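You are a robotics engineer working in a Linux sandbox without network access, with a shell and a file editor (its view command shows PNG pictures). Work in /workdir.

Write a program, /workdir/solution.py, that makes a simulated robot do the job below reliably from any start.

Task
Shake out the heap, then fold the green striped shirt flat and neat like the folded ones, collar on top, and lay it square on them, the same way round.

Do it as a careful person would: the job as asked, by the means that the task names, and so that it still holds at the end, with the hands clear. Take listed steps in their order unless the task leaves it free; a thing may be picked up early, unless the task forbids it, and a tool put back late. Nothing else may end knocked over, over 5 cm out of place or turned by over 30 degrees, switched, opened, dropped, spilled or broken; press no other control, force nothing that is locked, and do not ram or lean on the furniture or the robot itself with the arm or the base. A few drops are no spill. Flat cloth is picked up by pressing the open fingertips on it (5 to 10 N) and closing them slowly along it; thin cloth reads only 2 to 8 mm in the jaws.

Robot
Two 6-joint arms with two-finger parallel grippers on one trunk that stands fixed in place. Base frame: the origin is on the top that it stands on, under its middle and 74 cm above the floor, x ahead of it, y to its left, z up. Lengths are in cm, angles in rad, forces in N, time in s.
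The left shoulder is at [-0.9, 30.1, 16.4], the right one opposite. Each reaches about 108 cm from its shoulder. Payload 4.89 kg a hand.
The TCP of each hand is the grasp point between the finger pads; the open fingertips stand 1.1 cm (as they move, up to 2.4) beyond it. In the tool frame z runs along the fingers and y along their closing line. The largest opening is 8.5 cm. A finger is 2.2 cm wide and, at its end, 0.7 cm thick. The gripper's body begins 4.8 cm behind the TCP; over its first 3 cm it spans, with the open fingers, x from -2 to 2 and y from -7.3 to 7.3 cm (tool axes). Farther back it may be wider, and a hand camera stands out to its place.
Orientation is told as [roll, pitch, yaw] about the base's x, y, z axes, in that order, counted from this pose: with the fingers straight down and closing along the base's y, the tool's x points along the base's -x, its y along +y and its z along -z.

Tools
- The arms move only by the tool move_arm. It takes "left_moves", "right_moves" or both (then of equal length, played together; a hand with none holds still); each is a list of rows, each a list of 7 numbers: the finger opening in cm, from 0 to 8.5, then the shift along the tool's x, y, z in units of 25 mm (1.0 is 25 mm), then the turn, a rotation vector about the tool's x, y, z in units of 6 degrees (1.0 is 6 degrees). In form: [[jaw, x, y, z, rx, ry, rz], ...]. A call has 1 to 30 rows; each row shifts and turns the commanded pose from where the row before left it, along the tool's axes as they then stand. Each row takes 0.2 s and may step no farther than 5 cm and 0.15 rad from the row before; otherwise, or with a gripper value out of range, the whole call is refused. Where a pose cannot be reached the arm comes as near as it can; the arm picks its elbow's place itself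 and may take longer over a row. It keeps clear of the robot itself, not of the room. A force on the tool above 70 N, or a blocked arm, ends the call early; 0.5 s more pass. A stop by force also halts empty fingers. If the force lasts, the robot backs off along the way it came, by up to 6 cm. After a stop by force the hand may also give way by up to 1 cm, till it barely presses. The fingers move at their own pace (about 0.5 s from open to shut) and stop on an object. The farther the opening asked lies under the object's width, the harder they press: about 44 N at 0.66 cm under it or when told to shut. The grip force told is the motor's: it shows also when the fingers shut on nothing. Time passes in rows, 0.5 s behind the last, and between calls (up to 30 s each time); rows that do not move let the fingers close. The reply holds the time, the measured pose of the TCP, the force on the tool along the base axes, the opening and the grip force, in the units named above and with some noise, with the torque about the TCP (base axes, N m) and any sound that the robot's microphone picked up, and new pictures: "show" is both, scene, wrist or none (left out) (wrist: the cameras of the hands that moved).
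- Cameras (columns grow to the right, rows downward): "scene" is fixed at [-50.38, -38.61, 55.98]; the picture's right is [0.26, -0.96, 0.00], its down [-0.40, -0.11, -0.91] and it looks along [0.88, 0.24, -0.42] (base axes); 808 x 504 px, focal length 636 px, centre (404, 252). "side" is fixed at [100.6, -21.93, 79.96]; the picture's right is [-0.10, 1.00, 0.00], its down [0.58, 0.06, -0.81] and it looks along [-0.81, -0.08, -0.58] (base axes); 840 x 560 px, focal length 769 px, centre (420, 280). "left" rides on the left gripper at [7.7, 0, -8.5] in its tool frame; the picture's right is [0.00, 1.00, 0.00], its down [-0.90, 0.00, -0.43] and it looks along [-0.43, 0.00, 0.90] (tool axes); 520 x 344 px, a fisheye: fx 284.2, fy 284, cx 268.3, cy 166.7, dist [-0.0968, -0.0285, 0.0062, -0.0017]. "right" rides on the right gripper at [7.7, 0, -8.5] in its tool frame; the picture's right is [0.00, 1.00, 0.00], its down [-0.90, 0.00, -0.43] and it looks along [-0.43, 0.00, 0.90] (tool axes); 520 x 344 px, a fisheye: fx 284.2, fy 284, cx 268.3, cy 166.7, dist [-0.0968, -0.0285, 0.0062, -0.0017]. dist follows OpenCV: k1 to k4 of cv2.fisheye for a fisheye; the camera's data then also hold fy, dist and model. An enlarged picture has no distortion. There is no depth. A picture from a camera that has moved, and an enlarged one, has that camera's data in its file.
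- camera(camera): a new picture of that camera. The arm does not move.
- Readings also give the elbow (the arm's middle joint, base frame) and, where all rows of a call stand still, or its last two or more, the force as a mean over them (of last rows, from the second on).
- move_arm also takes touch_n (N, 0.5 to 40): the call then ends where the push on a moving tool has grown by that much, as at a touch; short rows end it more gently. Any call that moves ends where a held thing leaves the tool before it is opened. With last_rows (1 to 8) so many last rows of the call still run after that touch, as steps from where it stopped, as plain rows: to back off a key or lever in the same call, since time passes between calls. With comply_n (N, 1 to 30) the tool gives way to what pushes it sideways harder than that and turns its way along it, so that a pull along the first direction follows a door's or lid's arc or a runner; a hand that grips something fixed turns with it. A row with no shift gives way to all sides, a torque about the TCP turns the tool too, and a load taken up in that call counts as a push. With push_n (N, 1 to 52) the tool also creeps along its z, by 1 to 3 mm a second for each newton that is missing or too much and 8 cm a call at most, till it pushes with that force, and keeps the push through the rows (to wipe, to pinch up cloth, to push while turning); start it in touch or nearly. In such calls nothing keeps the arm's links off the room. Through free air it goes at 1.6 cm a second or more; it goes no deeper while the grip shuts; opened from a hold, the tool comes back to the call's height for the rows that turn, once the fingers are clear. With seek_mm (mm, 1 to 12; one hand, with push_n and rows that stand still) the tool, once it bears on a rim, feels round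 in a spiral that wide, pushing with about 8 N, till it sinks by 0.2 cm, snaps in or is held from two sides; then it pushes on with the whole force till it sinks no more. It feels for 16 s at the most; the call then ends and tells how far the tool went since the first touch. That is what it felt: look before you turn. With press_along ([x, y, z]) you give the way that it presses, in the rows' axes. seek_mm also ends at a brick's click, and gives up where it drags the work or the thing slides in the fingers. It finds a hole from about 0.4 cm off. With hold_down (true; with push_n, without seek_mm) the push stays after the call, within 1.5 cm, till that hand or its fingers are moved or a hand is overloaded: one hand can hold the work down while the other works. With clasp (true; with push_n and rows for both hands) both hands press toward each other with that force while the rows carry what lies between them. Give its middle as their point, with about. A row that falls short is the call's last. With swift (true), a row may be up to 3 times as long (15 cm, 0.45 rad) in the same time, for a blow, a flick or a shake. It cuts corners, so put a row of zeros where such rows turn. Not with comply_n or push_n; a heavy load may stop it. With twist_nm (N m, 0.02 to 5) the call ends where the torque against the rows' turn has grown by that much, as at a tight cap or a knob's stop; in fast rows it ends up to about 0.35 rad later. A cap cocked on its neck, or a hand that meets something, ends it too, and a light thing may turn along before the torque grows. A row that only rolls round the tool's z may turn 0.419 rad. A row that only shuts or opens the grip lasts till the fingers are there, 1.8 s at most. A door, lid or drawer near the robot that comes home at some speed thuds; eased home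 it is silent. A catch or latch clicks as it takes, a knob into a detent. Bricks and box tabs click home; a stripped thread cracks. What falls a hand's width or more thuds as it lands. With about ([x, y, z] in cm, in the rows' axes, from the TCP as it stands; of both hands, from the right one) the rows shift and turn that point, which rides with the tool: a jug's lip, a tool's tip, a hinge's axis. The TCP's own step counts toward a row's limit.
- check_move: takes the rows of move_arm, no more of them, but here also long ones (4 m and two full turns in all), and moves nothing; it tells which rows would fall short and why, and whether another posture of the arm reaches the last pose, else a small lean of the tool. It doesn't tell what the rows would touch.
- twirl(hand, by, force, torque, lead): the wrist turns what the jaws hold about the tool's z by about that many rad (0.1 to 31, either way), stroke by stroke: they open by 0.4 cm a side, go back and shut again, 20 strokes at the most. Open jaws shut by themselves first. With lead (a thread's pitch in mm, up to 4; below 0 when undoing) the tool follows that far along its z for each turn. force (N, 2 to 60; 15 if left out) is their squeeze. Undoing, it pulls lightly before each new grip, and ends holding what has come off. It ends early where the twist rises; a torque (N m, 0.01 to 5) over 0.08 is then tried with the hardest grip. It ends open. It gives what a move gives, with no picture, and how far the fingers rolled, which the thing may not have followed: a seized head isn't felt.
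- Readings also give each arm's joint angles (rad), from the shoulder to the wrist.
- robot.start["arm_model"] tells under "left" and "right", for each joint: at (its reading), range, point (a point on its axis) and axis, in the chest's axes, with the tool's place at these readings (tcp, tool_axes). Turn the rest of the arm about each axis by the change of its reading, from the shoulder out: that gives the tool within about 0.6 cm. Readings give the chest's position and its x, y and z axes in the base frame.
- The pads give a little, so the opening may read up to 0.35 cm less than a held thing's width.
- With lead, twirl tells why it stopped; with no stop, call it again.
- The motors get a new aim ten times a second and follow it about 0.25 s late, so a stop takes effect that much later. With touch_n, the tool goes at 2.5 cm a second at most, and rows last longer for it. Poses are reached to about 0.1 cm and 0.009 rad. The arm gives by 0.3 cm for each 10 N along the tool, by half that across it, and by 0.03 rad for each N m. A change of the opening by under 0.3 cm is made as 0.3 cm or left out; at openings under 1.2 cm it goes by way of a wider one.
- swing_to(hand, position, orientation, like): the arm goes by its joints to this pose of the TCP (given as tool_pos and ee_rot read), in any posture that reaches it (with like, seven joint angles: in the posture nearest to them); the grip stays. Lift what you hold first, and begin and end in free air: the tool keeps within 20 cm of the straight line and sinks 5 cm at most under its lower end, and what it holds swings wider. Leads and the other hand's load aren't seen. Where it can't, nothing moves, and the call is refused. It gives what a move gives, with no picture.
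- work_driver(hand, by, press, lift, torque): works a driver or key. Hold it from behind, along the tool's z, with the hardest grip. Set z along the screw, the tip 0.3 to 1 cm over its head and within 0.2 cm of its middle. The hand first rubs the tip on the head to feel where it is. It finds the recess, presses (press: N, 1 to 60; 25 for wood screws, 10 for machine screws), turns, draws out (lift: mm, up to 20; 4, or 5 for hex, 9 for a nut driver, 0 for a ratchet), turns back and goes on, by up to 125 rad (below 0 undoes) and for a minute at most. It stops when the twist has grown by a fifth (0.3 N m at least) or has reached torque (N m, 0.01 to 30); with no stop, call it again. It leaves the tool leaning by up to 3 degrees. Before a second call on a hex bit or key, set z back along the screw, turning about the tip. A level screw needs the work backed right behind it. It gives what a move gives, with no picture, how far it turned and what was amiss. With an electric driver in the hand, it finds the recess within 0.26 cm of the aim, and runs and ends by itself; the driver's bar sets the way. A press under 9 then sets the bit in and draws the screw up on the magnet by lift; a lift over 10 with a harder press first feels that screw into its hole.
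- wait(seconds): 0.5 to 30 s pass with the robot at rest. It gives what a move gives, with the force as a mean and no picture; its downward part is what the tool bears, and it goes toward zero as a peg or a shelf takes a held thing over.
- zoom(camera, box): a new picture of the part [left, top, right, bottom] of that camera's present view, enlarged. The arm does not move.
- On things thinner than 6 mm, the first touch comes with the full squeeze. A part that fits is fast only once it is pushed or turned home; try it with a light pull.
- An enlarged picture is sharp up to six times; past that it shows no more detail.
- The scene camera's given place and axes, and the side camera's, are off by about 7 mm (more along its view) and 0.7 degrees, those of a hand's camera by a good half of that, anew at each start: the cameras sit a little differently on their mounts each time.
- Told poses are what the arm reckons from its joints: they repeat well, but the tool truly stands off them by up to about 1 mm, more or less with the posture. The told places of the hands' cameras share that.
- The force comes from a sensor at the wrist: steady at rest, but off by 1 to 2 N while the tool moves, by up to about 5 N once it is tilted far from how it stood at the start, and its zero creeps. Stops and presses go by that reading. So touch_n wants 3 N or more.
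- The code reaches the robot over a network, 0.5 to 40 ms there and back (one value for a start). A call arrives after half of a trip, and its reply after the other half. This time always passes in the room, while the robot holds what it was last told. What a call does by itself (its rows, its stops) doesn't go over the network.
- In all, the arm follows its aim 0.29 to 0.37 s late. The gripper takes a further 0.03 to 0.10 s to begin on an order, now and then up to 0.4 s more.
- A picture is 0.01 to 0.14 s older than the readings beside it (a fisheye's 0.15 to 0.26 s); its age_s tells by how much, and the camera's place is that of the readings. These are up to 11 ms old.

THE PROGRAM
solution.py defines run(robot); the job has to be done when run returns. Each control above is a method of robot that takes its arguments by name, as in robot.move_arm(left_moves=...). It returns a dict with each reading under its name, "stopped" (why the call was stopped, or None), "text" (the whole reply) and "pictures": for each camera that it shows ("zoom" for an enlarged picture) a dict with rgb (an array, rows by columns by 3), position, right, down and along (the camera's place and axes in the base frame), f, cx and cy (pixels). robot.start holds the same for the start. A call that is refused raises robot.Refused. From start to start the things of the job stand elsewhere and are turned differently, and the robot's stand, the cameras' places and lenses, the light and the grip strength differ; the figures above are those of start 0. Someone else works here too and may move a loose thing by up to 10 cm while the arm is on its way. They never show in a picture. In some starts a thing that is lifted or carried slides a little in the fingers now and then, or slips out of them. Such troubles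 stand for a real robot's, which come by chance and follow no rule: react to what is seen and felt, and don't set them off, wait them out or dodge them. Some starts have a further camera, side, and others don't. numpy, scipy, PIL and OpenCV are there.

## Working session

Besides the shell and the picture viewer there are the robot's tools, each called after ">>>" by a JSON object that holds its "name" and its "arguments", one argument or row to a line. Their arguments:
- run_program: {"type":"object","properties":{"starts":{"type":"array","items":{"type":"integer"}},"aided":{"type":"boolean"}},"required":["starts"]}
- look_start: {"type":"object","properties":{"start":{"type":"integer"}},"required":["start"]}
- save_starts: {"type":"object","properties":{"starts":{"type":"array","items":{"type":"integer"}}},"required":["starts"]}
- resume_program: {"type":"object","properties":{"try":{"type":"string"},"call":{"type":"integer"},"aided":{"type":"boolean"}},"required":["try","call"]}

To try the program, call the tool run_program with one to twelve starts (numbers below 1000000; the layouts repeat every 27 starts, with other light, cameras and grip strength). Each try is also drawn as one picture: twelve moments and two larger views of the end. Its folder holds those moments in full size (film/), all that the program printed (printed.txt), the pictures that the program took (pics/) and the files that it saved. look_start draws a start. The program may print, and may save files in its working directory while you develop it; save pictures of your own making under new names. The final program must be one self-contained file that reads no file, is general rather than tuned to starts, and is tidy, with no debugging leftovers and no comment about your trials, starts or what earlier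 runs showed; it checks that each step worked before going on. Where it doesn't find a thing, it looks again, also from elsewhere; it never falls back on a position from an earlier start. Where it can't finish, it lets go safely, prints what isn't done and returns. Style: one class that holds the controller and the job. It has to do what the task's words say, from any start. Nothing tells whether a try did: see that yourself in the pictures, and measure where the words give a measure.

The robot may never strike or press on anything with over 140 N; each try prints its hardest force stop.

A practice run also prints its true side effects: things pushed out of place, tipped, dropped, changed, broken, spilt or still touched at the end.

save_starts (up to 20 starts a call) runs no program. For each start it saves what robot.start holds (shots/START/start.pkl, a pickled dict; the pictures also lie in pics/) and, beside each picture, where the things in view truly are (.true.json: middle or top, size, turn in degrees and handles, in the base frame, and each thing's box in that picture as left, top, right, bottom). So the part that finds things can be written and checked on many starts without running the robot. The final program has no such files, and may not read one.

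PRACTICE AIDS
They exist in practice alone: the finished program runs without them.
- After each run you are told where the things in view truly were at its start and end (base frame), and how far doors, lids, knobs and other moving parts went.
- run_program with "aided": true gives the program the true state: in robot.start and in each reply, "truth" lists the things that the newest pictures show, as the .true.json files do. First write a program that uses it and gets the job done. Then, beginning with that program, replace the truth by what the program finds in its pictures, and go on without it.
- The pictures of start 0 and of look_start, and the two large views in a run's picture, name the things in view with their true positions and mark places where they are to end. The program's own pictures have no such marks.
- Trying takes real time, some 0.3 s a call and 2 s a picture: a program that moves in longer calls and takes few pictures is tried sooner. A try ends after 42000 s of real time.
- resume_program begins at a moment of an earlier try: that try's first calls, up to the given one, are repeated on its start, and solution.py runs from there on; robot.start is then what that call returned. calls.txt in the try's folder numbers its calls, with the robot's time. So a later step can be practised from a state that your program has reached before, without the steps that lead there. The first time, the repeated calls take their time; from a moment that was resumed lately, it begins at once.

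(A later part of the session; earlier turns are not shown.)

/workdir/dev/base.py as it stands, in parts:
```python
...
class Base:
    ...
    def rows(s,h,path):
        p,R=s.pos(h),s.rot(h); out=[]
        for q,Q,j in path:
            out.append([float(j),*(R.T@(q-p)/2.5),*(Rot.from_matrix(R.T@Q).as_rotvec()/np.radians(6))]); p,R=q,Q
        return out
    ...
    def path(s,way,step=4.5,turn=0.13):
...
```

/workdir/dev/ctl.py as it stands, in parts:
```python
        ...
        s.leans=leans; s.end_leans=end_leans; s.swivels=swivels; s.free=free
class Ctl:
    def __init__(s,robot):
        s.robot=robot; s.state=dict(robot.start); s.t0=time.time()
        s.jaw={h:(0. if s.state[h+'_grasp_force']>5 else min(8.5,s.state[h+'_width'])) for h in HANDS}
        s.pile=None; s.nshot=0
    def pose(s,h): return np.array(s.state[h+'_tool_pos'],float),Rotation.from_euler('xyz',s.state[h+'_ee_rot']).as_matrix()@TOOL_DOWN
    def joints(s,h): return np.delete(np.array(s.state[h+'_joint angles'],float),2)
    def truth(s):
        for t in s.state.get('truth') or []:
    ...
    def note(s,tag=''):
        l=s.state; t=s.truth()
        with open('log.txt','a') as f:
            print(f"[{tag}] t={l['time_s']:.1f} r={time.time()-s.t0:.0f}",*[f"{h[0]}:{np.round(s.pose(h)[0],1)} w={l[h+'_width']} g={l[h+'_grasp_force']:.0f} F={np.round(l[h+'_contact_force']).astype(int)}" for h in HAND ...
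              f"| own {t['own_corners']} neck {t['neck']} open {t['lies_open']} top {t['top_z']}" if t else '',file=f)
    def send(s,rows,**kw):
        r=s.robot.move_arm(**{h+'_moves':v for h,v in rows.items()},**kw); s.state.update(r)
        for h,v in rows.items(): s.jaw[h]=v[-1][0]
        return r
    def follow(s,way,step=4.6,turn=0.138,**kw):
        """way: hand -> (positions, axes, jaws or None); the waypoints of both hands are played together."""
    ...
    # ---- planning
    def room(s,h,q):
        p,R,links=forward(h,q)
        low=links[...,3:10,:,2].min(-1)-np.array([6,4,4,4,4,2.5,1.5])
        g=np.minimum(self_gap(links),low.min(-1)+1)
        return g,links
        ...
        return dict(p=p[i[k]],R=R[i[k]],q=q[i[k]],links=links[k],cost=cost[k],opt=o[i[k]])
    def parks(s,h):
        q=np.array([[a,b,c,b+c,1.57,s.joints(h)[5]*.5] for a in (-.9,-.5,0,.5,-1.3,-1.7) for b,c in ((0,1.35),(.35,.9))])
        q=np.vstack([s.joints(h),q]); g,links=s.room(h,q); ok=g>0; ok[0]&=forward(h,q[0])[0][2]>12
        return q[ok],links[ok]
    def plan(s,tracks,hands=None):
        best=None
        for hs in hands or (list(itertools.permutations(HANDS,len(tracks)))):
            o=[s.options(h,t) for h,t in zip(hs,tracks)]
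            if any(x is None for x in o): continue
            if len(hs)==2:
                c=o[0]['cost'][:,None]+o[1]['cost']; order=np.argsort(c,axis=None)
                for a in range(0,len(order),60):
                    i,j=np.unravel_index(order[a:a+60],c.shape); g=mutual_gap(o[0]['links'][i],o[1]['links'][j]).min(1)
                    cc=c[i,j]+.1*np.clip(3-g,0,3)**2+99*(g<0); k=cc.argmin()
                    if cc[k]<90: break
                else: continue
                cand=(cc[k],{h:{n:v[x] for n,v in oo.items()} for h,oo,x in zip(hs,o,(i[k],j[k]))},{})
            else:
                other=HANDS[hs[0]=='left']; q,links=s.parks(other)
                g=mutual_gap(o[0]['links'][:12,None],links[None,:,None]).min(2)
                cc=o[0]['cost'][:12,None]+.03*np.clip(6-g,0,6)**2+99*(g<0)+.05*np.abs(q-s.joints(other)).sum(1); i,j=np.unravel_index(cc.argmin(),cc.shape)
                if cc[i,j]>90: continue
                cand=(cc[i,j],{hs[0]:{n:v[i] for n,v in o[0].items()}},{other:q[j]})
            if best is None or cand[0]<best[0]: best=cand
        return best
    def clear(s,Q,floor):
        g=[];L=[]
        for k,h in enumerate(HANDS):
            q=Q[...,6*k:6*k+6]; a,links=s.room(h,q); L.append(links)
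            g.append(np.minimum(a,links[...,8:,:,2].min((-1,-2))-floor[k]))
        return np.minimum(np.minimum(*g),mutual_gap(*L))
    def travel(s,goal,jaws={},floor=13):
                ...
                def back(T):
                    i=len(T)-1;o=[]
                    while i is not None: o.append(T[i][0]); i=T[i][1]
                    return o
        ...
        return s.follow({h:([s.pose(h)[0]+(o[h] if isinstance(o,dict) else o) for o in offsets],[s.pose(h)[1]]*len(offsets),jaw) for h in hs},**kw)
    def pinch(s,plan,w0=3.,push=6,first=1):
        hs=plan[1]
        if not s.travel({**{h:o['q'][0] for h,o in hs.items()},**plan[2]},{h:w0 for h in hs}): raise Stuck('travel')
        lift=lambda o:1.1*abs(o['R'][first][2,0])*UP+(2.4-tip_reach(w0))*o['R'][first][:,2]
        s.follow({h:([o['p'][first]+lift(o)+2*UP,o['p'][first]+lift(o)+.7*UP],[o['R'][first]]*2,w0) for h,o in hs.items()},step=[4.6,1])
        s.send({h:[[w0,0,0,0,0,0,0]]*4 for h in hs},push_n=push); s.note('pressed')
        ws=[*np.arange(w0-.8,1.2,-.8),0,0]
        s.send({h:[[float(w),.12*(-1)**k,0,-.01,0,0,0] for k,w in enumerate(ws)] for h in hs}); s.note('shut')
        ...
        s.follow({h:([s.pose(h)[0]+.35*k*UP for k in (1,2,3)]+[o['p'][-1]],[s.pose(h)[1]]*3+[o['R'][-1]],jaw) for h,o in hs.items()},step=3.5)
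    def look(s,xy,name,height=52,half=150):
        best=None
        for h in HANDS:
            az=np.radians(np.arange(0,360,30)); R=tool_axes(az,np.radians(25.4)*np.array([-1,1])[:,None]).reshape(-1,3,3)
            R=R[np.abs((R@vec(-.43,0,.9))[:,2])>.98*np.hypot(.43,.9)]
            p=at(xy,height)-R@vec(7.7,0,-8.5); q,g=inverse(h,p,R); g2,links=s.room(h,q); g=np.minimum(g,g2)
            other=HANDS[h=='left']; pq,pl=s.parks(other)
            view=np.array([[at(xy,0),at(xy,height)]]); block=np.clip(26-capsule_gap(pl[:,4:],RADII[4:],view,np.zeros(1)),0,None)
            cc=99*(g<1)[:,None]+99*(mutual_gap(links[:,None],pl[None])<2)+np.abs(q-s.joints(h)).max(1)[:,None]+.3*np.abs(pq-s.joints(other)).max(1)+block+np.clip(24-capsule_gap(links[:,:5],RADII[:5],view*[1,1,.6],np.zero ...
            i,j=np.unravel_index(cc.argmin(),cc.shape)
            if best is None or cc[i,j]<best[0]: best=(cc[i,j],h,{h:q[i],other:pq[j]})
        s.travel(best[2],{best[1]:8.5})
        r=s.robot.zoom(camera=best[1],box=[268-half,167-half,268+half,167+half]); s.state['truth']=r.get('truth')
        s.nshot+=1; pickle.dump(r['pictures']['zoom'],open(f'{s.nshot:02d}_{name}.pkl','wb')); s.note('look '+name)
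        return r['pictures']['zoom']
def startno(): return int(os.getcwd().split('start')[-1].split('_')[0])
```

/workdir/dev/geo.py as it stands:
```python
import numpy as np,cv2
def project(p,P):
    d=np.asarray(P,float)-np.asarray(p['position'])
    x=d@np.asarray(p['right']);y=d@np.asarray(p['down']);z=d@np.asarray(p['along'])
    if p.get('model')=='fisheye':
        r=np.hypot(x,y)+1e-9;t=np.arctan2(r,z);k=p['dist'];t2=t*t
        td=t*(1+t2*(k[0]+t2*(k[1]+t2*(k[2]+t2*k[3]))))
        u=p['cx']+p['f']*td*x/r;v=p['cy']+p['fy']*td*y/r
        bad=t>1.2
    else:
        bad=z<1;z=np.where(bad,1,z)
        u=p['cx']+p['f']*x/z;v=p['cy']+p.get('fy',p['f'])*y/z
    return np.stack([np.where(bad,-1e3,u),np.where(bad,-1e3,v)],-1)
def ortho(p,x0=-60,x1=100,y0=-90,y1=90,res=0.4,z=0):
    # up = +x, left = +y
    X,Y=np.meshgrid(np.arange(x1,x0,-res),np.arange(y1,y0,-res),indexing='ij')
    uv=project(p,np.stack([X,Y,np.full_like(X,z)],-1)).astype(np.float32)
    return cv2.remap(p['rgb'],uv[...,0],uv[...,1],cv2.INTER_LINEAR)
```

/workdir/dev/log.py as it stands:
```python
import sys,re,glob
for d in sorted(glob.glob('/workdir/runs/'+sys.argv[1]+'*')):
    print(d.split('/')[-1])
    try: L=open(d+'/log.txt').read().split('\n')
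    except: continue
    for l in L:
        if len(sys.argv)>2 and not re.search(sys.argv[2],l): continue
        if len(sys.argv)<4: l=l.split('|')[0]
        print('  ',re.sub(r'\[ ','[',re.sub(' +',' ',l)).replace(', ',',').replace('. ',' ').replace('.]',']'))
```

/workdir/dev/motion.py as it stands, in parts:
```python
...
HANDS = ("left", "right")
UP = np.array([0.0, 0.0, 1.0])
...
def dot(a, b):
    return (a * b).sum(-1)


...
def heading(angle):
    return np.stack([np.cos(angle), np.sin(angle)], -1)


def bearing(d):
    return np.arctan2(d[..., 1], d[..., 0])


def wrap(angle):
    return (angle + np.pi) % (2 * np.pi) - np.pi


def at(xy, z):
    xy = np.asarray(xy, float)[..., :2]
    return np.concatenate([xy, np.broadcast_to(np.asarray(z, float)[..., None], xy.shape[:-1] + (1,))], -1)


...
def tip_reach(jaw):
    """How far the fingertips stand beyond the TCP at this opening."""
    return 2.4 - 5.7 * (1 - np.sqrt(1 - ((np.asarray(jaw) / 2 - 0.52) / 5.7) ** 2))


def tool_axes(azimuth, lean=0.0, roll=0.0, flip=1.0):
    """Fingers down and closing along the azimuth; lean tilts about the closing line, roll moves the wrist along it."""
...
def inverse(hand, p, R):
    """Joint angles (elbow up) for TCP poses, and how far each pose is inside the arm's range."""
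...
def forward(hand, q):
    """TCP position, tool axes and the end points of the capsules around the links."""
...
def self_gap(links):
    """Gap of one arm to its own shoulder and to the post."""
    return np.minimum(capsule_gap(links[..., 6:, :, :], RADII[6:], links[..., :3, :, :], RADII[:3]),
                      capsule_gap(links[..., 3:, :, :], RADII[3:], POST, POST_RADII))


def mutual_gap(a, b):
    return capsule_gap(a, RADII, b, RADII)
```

```bash
cd /workdir; cp dev/ctl.py dev/ctl_old.py; python3 - <<'E'
s=open('dev/ctl_old.py').read()
a=s.index('LEANS='); b=s.index('class Ctl')
s=s[:a]+'''import cv2
from geo import project
TILTS=np.radians([(a,b) for a in range(-60,61,15) for b in range(-60,61,15) if a*a+b*b<=62**2])
PINCHABLE=(TILTS[:,1]==0)&(np.abs(TILTS[:,0])<.55)
TILT_CHANGE=((TILTS[:,None]-TILTS)**2).sum(-1)
BIG=1e3
class Stuck(Exception): pass
def crowding(gap): return .05*np.clip(3-gap,0,3)**2+(gap<0)*(BIG-30*gap)
def left_of(d): return np.stack([-d[...,1],d[...,0]],-1)
class Track:
    """points (n,k,3); azimuth (n,) or (n,k); want (n,2) wrist offset; key 0 above, key 1 pinch."""
    def __init__(s,points,azimuth,want=None,weight=None,swivels=(0.,)):
        s.points=np.asarray(points,float); n,k=s.points.shape[:2]
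        s.azimuth=np.broadcast_to(np.asarray(azimuth,float).reshape(-1,1) if np.ndim(azimuth)<2 else azimuth,(n,k))
        s.want=np.zeros((n,2)) if want is None else np.asarray(want,float)
        s.weight=np.full(n,.25) if weight is None else np.asarray(weight,float).copy(); s.weight[1]=2.5; s.swivels=swivels
'''+s[b:]
a=s.index('    def room'); b=s.index('    def parks')
s=s[:a]+'''    def ground(s,p,margin=3.):
        if s.pile is None: return 0*p[...,0]
        c,a=s.pile; d=p[...,:2]-c
        return 5.5*((np.abs(dot(d,a))<13.5+margin)&(np.abs(dot(d,left_of(a)))<11+margin))
    def room(s,h,q):
        p,R,links=forward(h,q); e=links[...,3:10,:,:]
        low=(e[...,2]-s.ground(e)).min(-1)-np.array([7,4.5,4,4,4,2.3,1.5])
        return np.minimum(np.minimum(self_gap(links),low.min(-1)),40*(q[...,1]+.5)),links
    def options(s,h,t,k,swivels):
        layer=np.array([(w,f) for w in swivels for f in (1,-1)])
        R=tool_axes(t.azimuth[None,:,k,None]+layer[:,0,None,None],TILTS[:,0],TILTS[:,1],layer[:,1,None,None])
        p=t.points[:,k,None]-2.4*R[...,2]; q,g=inverse(h,p,R); g[:,:2,~PINCHABLE]=-9
        live=(g>0).any(2).all(1)
        if not live.any(): return None
        layer,R,p,q,g=layer[live],R[live],p[live],q[live],g[live]
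        ok=g>0; links=np.zeros(g.shape+(11,2,3),np.float32); g2,links[ok]=s.room(h,q[ok]); g[ok]=np.minimum(g[ok],g2)
        cost=crowding(g)+t.weight[:,None]*((-R[...,:2,2]-t.want[:,None])**2).sum(-1)
        cost[:,0]+=np.abs(layer[:,:1])*.6+.03*np.abs(q[:,0,:,5]-s.joints(h)[5])
        step=.5*TILT_CHANGE+BIG*(np.abs(q[:,1:,:,None]-q[:,:-1,None])[...,[0,5]].max(-1)>1.5); step[:,0]+=BIG*(TILT_CHANGE>0)
        return dict(p=p,R=R,q=q,links=links,cost=cost,step=step,layer=layer)
    def best(s,o,other=None):
        cost=o['cost']
        if other is not None:
            cost=cost.copy(); i=np.nonzero(cost<BIG); cost[i]+=crowding(mutual_gap(o['links'][i],other[i[1]]))*.5
        total=cost[:,0]; back=[]
        for n in range(1,cost.shape[1]):
            c=total[:,None]+o['step'][:,n-1]; back.append(c.argmin(-1)); total=c.min(-1)+cost[:,n]
        l,j=np.unravel_index(total.argmin(),total.shape); path=[j]
        for b in back[::-1]: path.insert(0,b[l,path[0]])
        n=np.arange(len(path)); r={k:o[k][l,n,path] for k in ('p','R','q','links')}
        r['own']=o['cost'][l,n,path].sum()+o['step'][l,n[:-1],path[1:],path[:-1]].sum(); r['total']=total.min(); r['tilt']=np.degrees(TILTS[path]).round(); r['layer']=o['layer'][l]
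        return r
'''+s[b:]
a=s.index('    def plan'); b=s.index('    def clear')
s=s[:a]+'''    def plan(s,t,hands=None):
        found=[]
        for swivels in (t.swivels[:1],t.swivels[1:] and t.swivels):
            for hs in (hands or itertools.permutations(HANDS,t.points.shape[1])) if swivels else ():
                o=[];r=[]
                for k,h in enumerate(hs):
                    o.append(s.options(h,t,k,swivels))
                    if o[-1] is None: break
                    r.append(s.best(o[-1]))
                    if r[-1]['own']>BIG/2: break
                else:
                    if len(hs)==1:
                        other=HANDS[hs[0]=='left']; q,links=s.parks(other)
                        c=crowding(mutual_gap(r[0]['links'][None],links[:,None]).min(1)-2)+.05*np.abs(q-s.joints(other)).sum(1); j=c.argmin()
                        r[0]=s.best(o[0],np.broadcast_to(links[j],r[0]['links'].shape))
                        found.append((r[0]['total'],{hs[0]:r[0]},{other:q[j]})); continue
                    if mutual_gap(r[0]['links'],r[1]['links']).min()<3:
                        for k in (0,1,0,1):
                            r[k]=s.best(o[k],r[1-k]['links'])
                            if k and r[k]['total']<BIG/2: break
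                    found.append((r[0]['own']+r[1]['own']+crowding(mutual_gap(r[0]['links'],r[1]['links'])).sum(),dict(zip(hs,r)),{}))
            found=sorted((f for f in found if f[0]<BIG/2),key=lambda f:f[0])
            if found and found[0][0]<6: break
        return found[0] if found else None
'''+s[b:]
a=s.index('    def pinch'); b=s.index('    def look')
s=s[:a]+'''    def pinch(s,plan,w0=3.,push=6,toward=None,light=None):
        hs=plan[1]
        if not s.travel({**{h:o['q'][0] for h,o in hs.items()},**plan[2]},{h:w0 for h in hs}): raise Stuck('travel')
        lift=lambda o:1.1*abs(o['R'][1][2,0])*UP+(2.4-tip_reach(w0))*o['R'][1][:,2]
        s.follow({h:([o['p'][1]+lift(o)+2*UP,o['p'][1]+lift(o)+(.7 if light is None else light)*UP],[o['R'][1]]*2,w0) for h,o in hs.items()},step=[4.6,1])
        if light is None: s.send({h:[[w0,0,0,0,0,0,0]]*4 for h in hs},push_n=push)
        s.note('pressed')
        ws=[*np.arange(w0-.8,1.0,-.8),0,0]; rows={}
        for h in hs:
            y=0 if toward is None else dot(s.pose(h)[1][:2,1],toward)*(w0/2-.3)/2.5/(len(ws)-1)
            rows[h]=[[float(w),.12*(-1)**k,float(y*(k>0)),-.01,0,0,0] for k,w in enumerate(ws)]
        s.send(rows); s.note('shut')
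    def carry(s,plan,a,b,**kw):
        return s.follow({h:(o['p'][a:b],o['R'][a:b],None) for h,o in plan[1].items()},**kw)
    def let_go(s,plan,jaw=2.5):
        hs=plan[1]; s.note('laid')
        s.follow({h:([s.pose(h)[0]-.3*k*s.pose(h)[1][:,2] for k in (1,2,3,10)]+[o['p'][-1]],[s.pose(h)[1]]*4+[o['R'][-1]],max(jaw,s.state[h+'_width']+1.8)) for h,o in hs.items()},step=3.5)
'''+s[b:]
s=s.replace("def startno()",'''RES=.25
def flat_view(pic,centre,half,z):
    g=np.arange(-half,half,RES); xy=centre+np.stack(np.meshgrid(g,g,indexing='ij'),-1)
    uv=project(pic,at(xy,z)).astype(np.float32)
    return cv2.remap(pic['rgb'],uv[...,0],uv[...,1],cv2.INTER_LINEAR),xy
def cloth_points(s,pic,centre,z=.5,half=34,hide=True):
    img,xy=flat_view(pic,centre,half,z); f=cv2.GaussianBlur(img,(0,0),1).astype(float)+3
    green=(f[...,1]>1.15*f[...,0])&(f[...,1]>f[...,2]); white=(f[...,2]>.72*f[...,0])&(f.min(-1)>120)
    m=(green|white&(cv2.dilate(green.astype(np.uint8),np.ones((13,13)))>0))
    if hide: m&=s.ground(xy,0)==0
    m=cv2.morphologyEx(m.astype(np.uint8),cv2.MORPH_OPEN,np.ones((3,3)))
    n,l=cv2.connectedComponents(m); k=np.bincount(l[green&(l>0)]).argmax()
    return xy[l==k]
def box_of(P,axis):
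    best=None
    for a in bearing(axis)+np.radians(np.arange(-25,25.1,1)):
        A=np.array([heading(a),left_of(heading(a))]); q=P@A.T; lo,hi=np.percentile(q,[1,99],axis=0)
        if best is None or np.prod(hi-lo)<best[0]: best=(np.prod(hi-lo),(lo+hi)/2@A,A[0],(hi-lo)*1.02)
    return best[1:]
def startno()''')
open('dev/ctl.py','w').write(s)
E
cat > dev/moves.py <<'E'
from ctl import *
ANY=tuple(np.radians([0,45,-45,90]))
def line_azimuth(P):
    return np.unwrap(bearing(P[:,1]-P[:,0]))+np.pi/2
def hoist(grips,start,z,floor=.3,turn=None):
    """above, pinch, up, over to the hang pose; returns points and turn angle per key"""
    c0,c1=grips.mean(0),start.mean(0); two=len(grips)==2
    if two:
        d0,d1=grips[1]-grips[0],start[1]-start[0]; turn=wrap(bearing(d1)-bearing(d0))
    n=int(max(np.linalg.norm(c1-c0)/14,abs(turn)/.55))+1
    P=[at(grips,floor+8),at(grips,floor),at(grips,floor+5),at(grips,.6*z)]; A=[0,0,0,0]
    for f in np.arange(n+1)/n:
        c=c0+f*(c1-c0)
        if two: r=heading(bearing(d0)+f*turn)*((1-f)*np.linalg.norm(d0)+f*np.linalg.norm(d1))/2; P.append(at([c-r,c+r],z))
        else: P.append(at([c],z))
        A.append(f*turn)
    return P,A
def lay_track(grips,ends,d,profile,azimuth=None,turn=None,floor=.3,roll=30,swivels=ANY,end_dir=None,weight=1.5):
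    """profile: (distance back from the ends along -d, z); the last is the release"""
    grips,ends=np.asarray(grips,float),np.asarray(ends,float)
    P,A=hoist(grips,ends-profile[0][0]*d,profile[0][1],floor,turn); hang=len(P)-1
    for b,z in profile[1:]: P.append(at(ends-b*d,z)); A.append(A[-1])
    e=d if end_dir is None else end_dir; w=np.sin(np.radians(roll))*e
    P.append(P[-1]+at(w*8,8)); A.append(A[-1]); n=len(P)
    want=np.zeros((n,2)); want[-4:]=w; wt=np.full(n,.2); wt[-2]=weight
    t=Track(P,(bearing(grips[1]-grips[0])+np.pi/2 if azimuth is None else azimuth)+np.array(A),want,wt,swivels); t.hang=hang
    return t
def drag_profile(L,top,drag=4,z0=0):
    return [(L+drag,top),(L+drag,z0+L+1),(.62*L+drag,z0+.4*L+1+.24*L*0+ .22*L),(.28*L+drag,z0+.28*L+1),(1.5,z0+3),(0,z0+1.5)]
def fold_track(grips,ends,d,floor=.3,zend=1.8,rise=.9,roll=45,swivels=(0.,),weight=3):
    grips,ends=np.asarray(grips,float),np.asarray(ends,float); r=np.linalg.norm(ends-grips,axis=1)/2
    P=[at(grips,floor+8),at(grips,floor)]; want=[0*d,0*d]; w=np.sin(np.radians(roll))*d
    for a in np.radians([35,65,95,125,155,180]):
        f=(1-np.cos(a))/2; P.append(at(grips+f*(ends-grips),floor+f*(zend-floor)+rise*r*np.sin(a))); want.append(w*min(1,a/2.2))
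    P.append(P[-1]+at(w*8,8)); want.append(w); wt=np.full(len(P),.3); wt[-2]=weight
    return Track(P,bearing(d),want,wt,swivels)
def tuck_track(grips,d,flaps,floor=.3,roll=45,swivels=(0.,)):
    """grips on the fold line; d points outward"""
    grips=np.asarray(grips,float); f=np.asarray(flaps,float); w=np.sin(np.radians(roll))*d
    P=[at(grips,floor+8),at(grips,floor)]+[at(grips-(b*f+c)[:,None]*d,z*f+h) for b,c,z,h in((.1,0,.4,1),(.6,0,.9,2),(1,1.5,1,2),(1,1.5,1,-1),(.5,1,.5,.5),(0,.5,0,2),(0,-1,0,1.6))]
    P.append(P[-1]+at(w*8,8)); want=np.zeros((len(P),2)); want[-4:]=w; wt=np.full(len(P),.3); wt[-2]=3
    return Track(P,bearing(d),want,wt,swivels)
E
python3 dev/log.py 010 top 1 | cut -c1-330; python3 -c "
import json;print(json.load(open('shots/15/pics/000_scene.true.json'))['things']);print(json.load(open('shots/15/pics/000_side.true.json'))['things'])"
```

```text
010_start123
   [near] t=3.0 real=24 l:[49.9 -22.6 3.5] w=2.96 g=0.1 F=[-0.4 -0.6 0.6] r:[65.3 -31.3 3.6] w=2.96 g=0.0 F=[-0.4 -0.2 0.8] | own [[64.6,-23.5,0.1],[58.7,-27.8,0.1],[48.7,-21.8,0.1],[66.6,-31.8,0.1]] neck [49.6,-30.2,0.5] open 0.2 top 10.5
   [pressed] t=4.6 real=98 l:[50 -22.8 2.8] w=2.96 g=0.0 F=[-1 1.2 4.7] r:[65.2 -31.1 3 ] w=2.96 g=0.3 F=[-0.3 -1.5 4.4] | own [[64.6,-23.5,0.1],[58.7,-27.8,0.1],[48.8,-21.9,0.1],[66.6,-31.7,0.1]] neck [49.6,-30.2,0.5] open 0.2 top 10.3
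   [shut] t=6.0 real=170 l:[50.1 -22.7 2.9] w=0.41 g=17.6 F=[-1.3 -0.4 5.2] r:[65.1 -31.1 3.1] w=0.44 g=16.3 F=[-1.4 0.9 4.1] | own [[64.7,-23.6,0.2],[58.7,-27.8,0.2],[48.8,-22.0,0.8],[66.6,-31.9,0.1]] neck [49.5,-30.1,0.5] open 0.19 top 10.3
   [up] t=8.9 real=303 l:[52.2 -16.6 47.8] w=0.36 g=16.8 F=[1.2 1.8 -1 ] r:[52 -49.4 48 ] w=0.41 g=14.5 F=[-0.2 0.2 -1 ] | own [[52.3,-51.6,18.1],[54.1,-22.1,17.5],[52.3,-15.8,45.4],[51.5,-50.7,40.6]] neck [50.6,-34.7,32.0] open 0.19 top 46.5
   [w] t=9.8 real=335 l:[52 -14.5 48 ] w=0.36 g=17.3 F=[1.4 0.4 -0.6] r:[52 -51.5 48 ] w=0.41 g=14.5 F=[-0.4 1.1 -0.1] | own [[54.0,-51.3,18.0],[53.4,-21.7,17.2],[52.1,-13.8,45.5],[51.5,-52.4,40.5]] neck [51.0,-35.2,33.6] open 0.17 top 46.5
   [w] t=10.5 real=359 l:[52 -13 48] w=0.36 g=17.0 F=[1.2 -0.8 0.4] r:[52.1 -53 48 ] w=0.41 g=14.3 F=[-0.4 1.3 -0.8] | own [[53.9,-50.5,18.3],[54.2,-21.7,18.6],[52.0,-12.3,45.6],[51.9,-53.4,40.5]] neck [51.5,-35.4,35.1] open 0.16 top 46.8
   [w] t=11.3 real=386 l:[52 -11.6 48.1] w=0.36 g=16.7 F=[1.1 -4.5 -0.4] r:[51.9 -54.4 48 ] w=0.41 g=14.7 F=[-0.4 4.9 -0.2] | own [[53.5,-49.7,19.0],[54.8,-21.8,20.2],[52.1,-10.8,45.5],[52.0,-54.3,40.6]] neck [51.7,-35.2,36.8] open 0.16 top 48.4
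   [laid] t=14.5 real=483 l:[35.1 -12.5 3.9] w=0.36 g=17.5 F=[2.2 -1.4 0.7] r:[35 -53.9 4 ] w=0.41 g=14.7 F=[-0.1 3 0.8] | own [[61.7,-51.9,0.2],[61.1,-20.9,1.1],[35.2,-11.8,1.4],[38.9,-54.5,1.3]] neck [43.5,-36.0,0.2] open 0.66 top 3.8
   [top] t=18.9 real=520 l:[40 15.1 40 ] w=2.96 g=0.1 F=[1.1 1.2 -0.4] r:[60.1 -33 47.9] w=8.52 g=0.2 F=[-0.9 -0.1 1.3] | own [[60.1,-51.6,0.2],[62.3,-20.2,0.9],[35.4,-11.0,0.7],[38.1,-51.0,1.4]] neck [44.2,-33.6,0.2] open 0.67 top 3.4
010_start15
   [near] t=3.4 real=30 l:[49.9 -22.7 3.4] w=4.05 g=0.0 F=[0.5 -0.2 0.8] r:[65.3 -31.2 3.4] w=4.0 g=0.0 F=[-0.2 -0.3 0.6] | own [[64.6,-23.5,0.1],[58.7,-27.8,0.1],[48.7,-21.8,0.1],[66.6,-31.8,0.1]] neck [49.6,-30.2,0.5] open 0.2 top 10.4
   [shut] t=7.1 real=233 l:[50.1 -22.8 2.8] w=0.55 g=26.3 F=[-0.3 -1.4 6.6] r:[65.2 -31.1 3.1] w=0.53 g=40.3 F=[1.1 1 6.8] | own [[64.7,-23.5,0.2],[58.7,-27.8,0.2],[49.0,-22.2,1.1],[66.5,-32.2,0.2]] neck [49.5,-30.1,0.5] open 0.19 top 10.1
   [up] t=10.2 real=385 l:[51.9 -16.6 47.7] w=0.53 g=25.1 F=[1.8 -0.3 0.1] r:[52 -49.3 47.7] w=0.48 g=41.0 F=[0.1 0.9 -0.3] | own [[56.6,-46.0,19.7],[56.7,-22.0,23.2],[51.9,-16.0,45.7],[51.7,-51.5,44.6]] neck [51.0,-34.4,33.5] open 0.18 top 47.6
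   [w] t=11.2 real=420 l:[52 -14.5 48 ] w=0.53 g=24.8 F=[2 -0.5 0.2] r:[52 -51.5 48.1] w=0.44 g=40.7 F=[-0.1 1.2 0.1] | own [[50.7,-47.9,18.3],[54.9,-19.3,22.2],[52.1,-13.9,45.9],[51.6,-53.6,44.9]] neck [51.3,-34.7,35.3] open 0.17 top 47.8
   [w] t=12.1 real=449 l:[51.9 -13.1 48 ] w=0.53 g=25.0 F=[2.3 -2.9 0.2] r:[52 -52.9 48 ] w=0.44 g=40.6 F=[0.3 3.3 0.1] | own [[53.4,-48.0,18.5],[53.5,-19.2,22.4],[52.0,-12.6,45.9],[51.6,-55.1,44.6]] neck [51.6,-34.9,36.7] open 0.15 top 48.2
   [laid] t=16.7 real=595 l:[35 -13.9 4.1] w=0.53 g=24.9 F=[1.9 -0.9 0.1] r:[35.1 -52.2 4.1] w=0.44 g=40.9 F=[0.5 1.6 0.9] | own [[62.5,-49.8,0.2],[59.4,-18.8,0.9],[35.0,-13.4,2.1],[34.8,-54.4,0.9]] neck [44.0,-35.7,0.2] open 0.64 top 4.1
   [top] t=21.0 real=641 l:[39.8 15 40 ] w=3.04 g=0.0 F=[1.9 0.2 0.8] r:[59.9 -32.9 48 ] w=8.51 g=0.0 F=[-0.5 -0.5 -0.3] | own [[62.4,-49.8,0.2],[59.3,-18.7,0.8],[35.0,-13.6,1.3],[35.3,-54.4,1.6]] neck [44.1,-35.8,0.2] open 0.67 top 3.1
010_start150
   [near] t=5.9 real=42 l:[49.9 -22.6 3.3] w=4.93 g=0.1 F=[-0.4 0.2 0.1] r:[65.2 -31.3 3.2] w=4.93 g=0.1 F=[-0.5 0.1 -0.9] | own [[64.6,-23.4,0.1],[58.7,-27.8,0.1],[48.7,-21.8,0.1],[66.6,-31.8,0.1]] neck [49.6,-30.2,0.5] open 0.2 top 10.3
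   [pressed] t=7.5 real=117 l:[50.1 -22.8 2.5] w=4.97 g=1.2 F=[-2.1 0.7 6.6] r:[65.1 -31.1 2.6] w=4.97 g=2.2 F=[1.1 -0.2 7.3] | own [[64.6,-23.4,0.1],[58.7,-27.8,0.1],[48.8,-21.9,0.1],[66.6,-31.8,0.1]] neck [49.6,-30.2,0.5] open 0.2 top 9.8
   [shut] t=9.6 real=237 l:[50.1 -22.8 2.8] w=0.45 g=45.1 F=[-1.2 -1.5 7.1] r:[65.2 -31.2 3 ] w=0.66 g=18.3 F=[-0.6 1.6 7.5] | own [[64.7,-23.6,0.2],[58.7,-27.8,0.2],[48.6,-21.9,0.3],[66.2,-32.2,0.4]] neck [49.5,-30.1,0.5] open 0.18 top 9.8
   [up] t=12.7 real=373 l:[52.2 -16.7 47.7] w=0.38 g=44.6 F=[-0.4 -0.5 -2.5] r:[52.1 -49.3 47.8] w=0.59 g=17.2 F=[-0.4 0.2 -0.3] | own [[53.4,-48.5,18.3],[55.0,-20.6,21.8],[52.3,-15.8,44.7],[51.7,-50.7,45.0]] neck [51.5,-33.9,34.2] open 0.16 top 47.7
   [w] t=13.5 real=407 l:[52 -14.5 47.9] w=0.38 g=44.8 F=[-0.1 -1.5 -2.8] r:[52 -51.5 48 ] w=0.59 g=16.4 F=[-0.4 0.8 -0.6] | own [[53.3,-47.1,18.9],[53.8,-19.7,23.5],[52.0,-13.6,44.9],[51.5,-52.9,45.1]] neck [51.7,-34.9,35.9] open 0.17 top 47.9
   [w] t=14.4 real=435 l:[52 -13 48] w=0.38 g=44.7 F=[-0.5 -4.6 -2.8] r:[52.1 -52.9 48 ] w=0.59 g=16.6 F=[-0.7 3.3 -0.2] | own [[54.2,-46.3,19.4],[53.6,-18.8,24.0],[52.0,-12.1,45.0],[51.6,-54.2,45.0]] neck [52.2,-35.0,37.4] open 0.16 top 48.0
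   [laid] t=18.6 real=572 l:[35.1 -13.8 3.9] w=0.38 g=45.2 F=[-0.9 -1.5 -2.1] r:[35 -52 4] w=0.59 g=16.7 F=[-0.6 1.2 0.4] | own [[53.3,-46.4,0.2],[47.9,-18.7,0.2],[35.2,-12.9,0.9],[34.6,-53.2,1.1]] neck [35.4,-34.8,0.1] open 0.47 top 5.0
   [top] t=23.0 real=615 l:[40 14.9 40 ] w=3.01 g=0.1 F=[0.1 -1.1 -2.9] r:[60 -33 47.9] w=8.47 g=0.0 F=[-0.8 0.4 -3.4] | own [[53.3,-46.4,0.2],[47.9,-18.7,0.2],[35.9,-13.5,0.7],[34.9,-53.2,1.1]] neck [35.5,-34.6,0.2] open 0.49 top 5.1
010_start42
   [near] t=6.0 real=40 l:[49.9 -22.6 3.4] w=3.92 g=0.0 F=[-0.4 1.2 0.1] r:[65.2 -31.2 3.4] w=3.92 g=0.0 F=[1.1 0.2 1.1] | own [[64.6,-23.5,0.1],[58.7,-27.8,0.1],[48.7,-21.8,0.1],[66.6,-31.8,0.1]] neck [49.6,-30.2,0.5] open 0.2 top 10.4
   [pressed] t=7.7 real=114 l:[50.1 -22.8 2.6] w=3.95 g=0.3 F=[-2.1 1.9 6.8] r:[65.1 -31.2 2.9] w=3.92 g=0.0 F=[1 -1.1 4.1] | own [[64.6,-23.5,0.1],[58.7,-27.8,0.1],[48.8,-21.8,0.3],[66.6,-31.8,0.1]] neck [49.6,-30.2,0.5] open 0.2 top 10.2
   [shut] t=10.3 real=260 l:[50.1 -22.8 2.8] w=0.49 g=34.4 F=[-1.1 0.2 4.7] r:[65.2 -31.2 3.2] w=0.53 g=34.5 F=[0.4 0.6 2.4] | own [[64.6,-23.5,0.2],[58.7,-27.8,0.2],[48.8,-22.1,1.1],[66.4,-32.0,0.9]] neck [49.5,-30.1,0.5] open 0.19 top 10.2
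   [up] t=13.7 real=413 l:[51.8 -16.6 47.8] w=0.45 g=35.2 F=[-0.7 0.4 -0.3] r:[52.1 -49.5 48 ] w=0.49 g=34.4 F=[0.6 0.3 -0.6] | own [[54.2,-48.9,18.1],[53.7,-20.2,21.7],[51.8,-16.0,45.7],[51.7,-51.2,45.8]] neck [50.9,-33.9,33.8] open 0.18 top 47.7
   [w] t=14.7 real=453 l:[52 -14.6 48 ] w=0.45 g=34.6 F=[-0.9 0 -0.6] r:[51.9 -51.5 48 ] w=0.49 g=34.6 F=[0.8 1 -0.4] | own [[53.5,-47.8,18.4],[52.9,-19.8,22.4],[52.0,-13.9,45.9],[51.6,-53.2,45.8]] neck [51.5,-34.6,35.1] open 0.17 top 47.8
   [w] t=15.6 real=484 l:[52.1 -13.1 47.9] w=0.45 g=34.8 F=[-0.7 -2.1 -0.5] r:[52.1 -53 47.9] w=0.49 g=35.2 F=[0.7 3 0.1] | own [[53.7,-47.6,19.0],[54.0,-20.0,21.9],[52.1,-12.4,45.8],[51.7,-54.7,45.7]] neck [51.9,-35.1,36.2] open 0.15 top 48.4
   [shaken] t=17.7 real=552 l:[52 -13.9 48.1] w=0.45 g=35.1 F=[-1.4 0.1 -1 ] r:[52 -52 48] w=0.49 g=34.9 F=[1.1 0.8 -0.7] | own [[53.0,-48.3,18.4],[52.9,-18.8,21.0],[52.0,-13.2,46.0],[51.6,-53.8,45.9]] neck [51.2,-34.9,35.4] open 0.14 top 48.5
   [laid] t=22.3 real=685 l:[34.9 -14 4 ] w=0.45 g=35.0 F=[-0.3 0.3 -0.1] r:[34.9 -52 4 ] w=0.49 g=35.4 F=[1.2 0.4 0.9] | own [[62.3,-50.0,0.2],[59.9,-18.9,0.9],[34.9,-13.3,1.9],[34.5,-53.7,1.7]] neck [44.6,-35.5,0.2] open 0.65 top 4.6
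   [top] t=26.8 real=725 l:[39.8 15.1 39.9] w=3.04 g=0.1 F=[-1.4 1.3 -0.7] r:[60 -32.8 48 ] w=8.47 g=0.0 F=[0.2 0 0.4] | own [[62.3,-50.0,0.2],[59.9,-18.8,0.9],[34.7,-13.4,1.5],[34.7,-54.0,1.2]] neck [44.7,-35.6,0.2] open 0.67 top 3.2
010_start69
   [near] t=3.4 real=25 l:[50 -22.6 3.4] w=4.07 g=0.1 F=[1 0 0.1] r:[65.3 -31.3 3.4] w=3.97 g=0.0 F=[-0.6 -0.2 -0.2] | own [[64.6,-23.5,0.1],[58.7,-27.8,0.1],[48.7,-21.8,0.1],[66.6,-31.8,0.1]] neck [49.6,-30.2,0.5] open 0.2 top 10.4
   [pressed] t=5.1 real=105 l:[50.2 -22.8 2.6] w=4.12 g=1.3 F=[-2.3 0.2 7.4] r:[65.2 -31.2 2.9] w=3.99 g=0.9 F=[0.7 -1.1 6.8] | own [[64.6,-23.5,0.1],[58.7,-27.8,0.1],[48.8,-21.9,0.1],[66.6,-31.8,0.1]] neck [49.6,-30.2,0.5] open 0.2 top 10.1
   [shut] t=7.4 real=233 l:[50.2 -22.8 2.8] w=0.44 g=31.5 F=[-1.9 0.4 7.8] r:[65.2 -31.2 3.1] w=0.48 g=47.8 F=[-1.4 1.9 7.1] | own [[64.7,-23.6,0.2],[58.6,-27.8,0.2],[49.1,-22.2,0.8],[66.5,-32.1,0.1]] neck [49.5,-30.1,0.5] open 0.19 top 10.0
   [up] t=10.7 real=430 l:[52 -16.5 47.6] w=0.44 g=29.8 F=[-1.2 -0.8 -0.8] r:[51.8 -49.4 47.7] w=0.44 g=48.1 F=[-0.1 -0.3 -0.7] | own [[56.3,-47.6,19.5],[57.7,-22.6,23.0],[52.0,-15.9,45.4],[51.5,-51.6,44.3]] neck [51.3,-34.5,33.7] open 0.17 top 48.3
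   [w] t=11.7 real=469 l:[52 -14.5 48 ] w=0.44 g=29.8 F=[-0.7 -1.4 -0.1] r:[52 -51.5 48 ] w=0.44 g=47.7 F=[-0.3 0.3 -0.5] | own [[51.4,-47.9,18.1],[53.9,-18.3,22.4],[52.1,-14.0,45.7],[51.7,-53.7,44.5]] neck [51.4,-34.7,35.3] open 0.17 top 48.4
   [w] t=12.6 real=498 l:[51.9 -13.2 48 ] w=0.44 g=29.8 F=[-0.9 -4.1 0 ] r:[52 -52.9 48 ] w=0.44 g=47.6 F=[-0.1 3.2 -0.3] | own [[53.4,-47.5,18.8],[53.2,-19.2,22.9],[51.9,-12.6,45.7],[51.7,-55.1,44.4]] neck [51.8,-34.9,36.7] open 0.15 top 48.6
   [shaken] t=14.7 real=564 l:[52.1 -13.9 48 ] w=0.44 g=29.7 F=[-0.7 -1.5 -0.3] r:[52 -52 47.9] w=0.44 g=47.4 F=[-0.4 -0.4 -0.8] | own [[52.9,-47.6,18.2],[53.6,-18.3,22.1],[52.1,-13.4,45.7],[51.6,-54.3,44.4]] neck [51.4,-34.7,35.8] open 0.15 top 48.6
   [laid] t=18.6 real=678 l:[34.9 -13.8 4 ] w=0.44 g=30.0 F=[-0.1 -1.8 0.2] r:[35 -52.1 4 ] w=0.44 g=48.2 F=[0.8 0 1 ] | own [[62.5,-49.2,0.2],[59.1,-18.4,1.0],[35.0,-13.3,1.8],[35.0,-54.3,1.0]] neck [43.4,-35.8,0.2] open 0.64 top 4.4
   [top] t=23.1 real=718 l:[40.2 15 40 ] w=3.04 g=0.2 F=[-1 -1.1 -0.1] r:[60 -32.8 47.9] w=8.53 g=0.1 F=[-0.9 0.1 -1.8] | own [[62.5,-49.2,0.2],[58.9,-18.3,1.0],[35.2,-13.4,1.5],[35.9,-54.5,1.2]] neck [43.7,-36.0,0.2] open 0.67 top 3.2
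010_start96
   [near] t=5.9 real=44 l:[49.9 -22.6 3.5] w=3.01 g=0.1 F=[-0.1 -0.3 0.7] r:[65.4 -31.2 3.5] w=3.01 g=0.2 F=[-1.5 0.7 -0.2] | own [[64.6,-23.5,0.1],[58.7,-27.8,0.1],[48.7,-21.8,0.1],[66.6,-31.8,0.1]] neck [49.6,-30.2,0.5] open 0.2 top 10.4
   [shut] t=12.5 real=422 l:[50.1 -22.7 2.9] w=0.38 g=11.9 F=[-1 -0.7 7.4] r:[65.2 -31.1 3.1] w=0.35 g=37.7 F=[-0.3 0.1 6.9] | own [[64.6,-23.5,0.2],[58.7,-27.8,0.2],[48.9,-22.0,0.8],[66.6,-31.9,0.1]] neck [49.5,-30.1,0.5] open 0.19 top 10.3
   [up] t=15.6 real=529 l:[52.2 -16.6 47.7] w=0.38 g=11.0 F=[0 0.8 0 ] r:[52.1 -49.5 47.8] w=0.32 g=37.4 F=[-1 0.9 -2 ] | own [[53.0,-51.5,17.7],[53.2,-22.4,16.0],[52.2,-15.8,45.3],[51.5,-49.7,40.0]] neck [49.6,-34.9,31.9] open 0.18 top 46.4
   [w] t=16.6 real=564 l:[52 -14.5 47.9] w=0.38 g=11.4 F=[0 0.7 0 ] r:[52 -51.5 47.9] w=0.32 g=38.3 F=[-0.3 1.2 -1.3] | own [[55.1,-51.7,17.9],[54.4,-21.9,17.0],[52.1,-13.7,45.4],[51.4,-51.5,40.2]] neck [50.3,-35.2,33.6] open 0.17 top 46.7
   [w] t=17.4 real=588 l:[52 -13 48] w=0.38 g=10.8 F=[0.5 -1.2 0.5] r:[52.1 -53 48 ] w=0.32 g=38.0 F=[-0.8 2.1 -1.4] | own [[53.8,-50.8,18.0],[54.3,-21.8,18.6],[52.0,-12.3,45.5],[51.6,-52.4,40.3]] neck [51.0,-35.5,35.0] open 0.15 top 47.6
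   [w] t=18.2 real=611 l:[52 -11.6 48 ] w=0.38 g=10.5 F=[0.2 -4.5 1.1] r:[51.9 -54.3 48 ] w=0.35 g=38.1 F=[-1.2 5.5 -1.5] | own [[53.4,-49.9,18.6],[54.7,-21.9,19.9],[52.1,-10.8,45.5],[51.5,-53.0,40.5]] neck [51.5,-35.4,36.5] open 0.15 top 48.0
   [shaken] t=20.2 real=657 l:[52 -12.4 47.9] w=0.38 g=10.8 F=[0.3 -1.3 0.2] r:[52 -53.7 48 ] w=0.35 g=37.8 F=[-1.2 3.2 -1.4] | own [[53.7,-50.5,18.2],[54.2,-21.2,19.1],[52.1,-11.6,45.4],[51.4,-52.9,40.4]] neck [51.9,-35.6,35.6] open 0.14 top 47.5
   [laid] t=24.7 real=757 l:[70 -12.4 4 ] w=0.38 g=10.9 F=[-0.1 -1.4 0.1] r:[69.9 -53.5 4 ] w=0.35 g=38.0 F=[-2.4 2.9 -0.2] | own [[44.2,-51.4,1.0],[45.5,-20.2,0.2],[70.0,-11.7,1.5],[65.9,-52.5,1.6]] neck [60.6,-35.5,0.6] open 0.62 top 3.5
   [top] t=29.1 real=799 l:[39.8 14.9 39.9] w=3.01 g=0.1 F=[0.1 0.4 0.9] r:[59.8 -33.1 48 ] w=8.47 g=0.1 F=[-3 1 -1.3] | own [[45.4,-51.0,1.0],[44.5,-19.4,0.2],[69.7,-11.1,0.9],[66.8,-49.6,1.5]] neck [59.9,-33.3,0.6] open 0.64 top 3.5
[{'name': 'green striped shirt', 'centre': [58.0, -27.9, 3.2], 'corners': [[47.2, -29.1, 0.2], [69.2, -32.9, 0.3], [69.3, -27.2, 0.4], [47.9, -20.1, 0.9]], 'top_z': 11.1, 'own_corners': [[64.6, -23.5, 0.1], [58.7, -27.8, 0.1], [48.7, -21.8, 0.1], [66.6, -31.8, 0.1]], 'lies_open': 0.2, 'neck': [49.6, -30.2, 0.5], 'box': [314, 347, 478, 501]}, {'name': 'folded striped shirt', 'centre': [25.0, 5.3, 3.9], 'size': [18.9, 22.9, 2.1], 'yaw': 130.0, 'tilt': 0, 'foot_top_z': [2.9, 5.0], 'box': [569, 273, 750, 352]}]
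[{'name': 'green striped shirt', 'centre': [58.0, -27.9, 3.2], 'corners': [[47.2, -29.1, 0.2], [69.2, -32.9, 0.3], [69.3, -27.2, 0.4], [47.9, -20.1, 0.9]], 'top_z': 11.1, 'own_corners': [[64.6, -23.5, 0.1], [58.7, -27.8, 0.1], [48.7, -21.8, 0.1], [66.6, -31.8, 0.1]], 'lies_open': 0.2, 'neck': [49.6, -30.2, 0.5], 'box': [426, 392, 591, 560]}, {'name': 'folded striped shirt', 'centre': [25.0, 5.3, 3.9], 'size': [18.9, 22.9, 2.1], 'yaw': 130.0, 'tilt': 0, 'foot_top_z': [2.9, 5.0], 'box': [432, 167, 579, 252]}]
```

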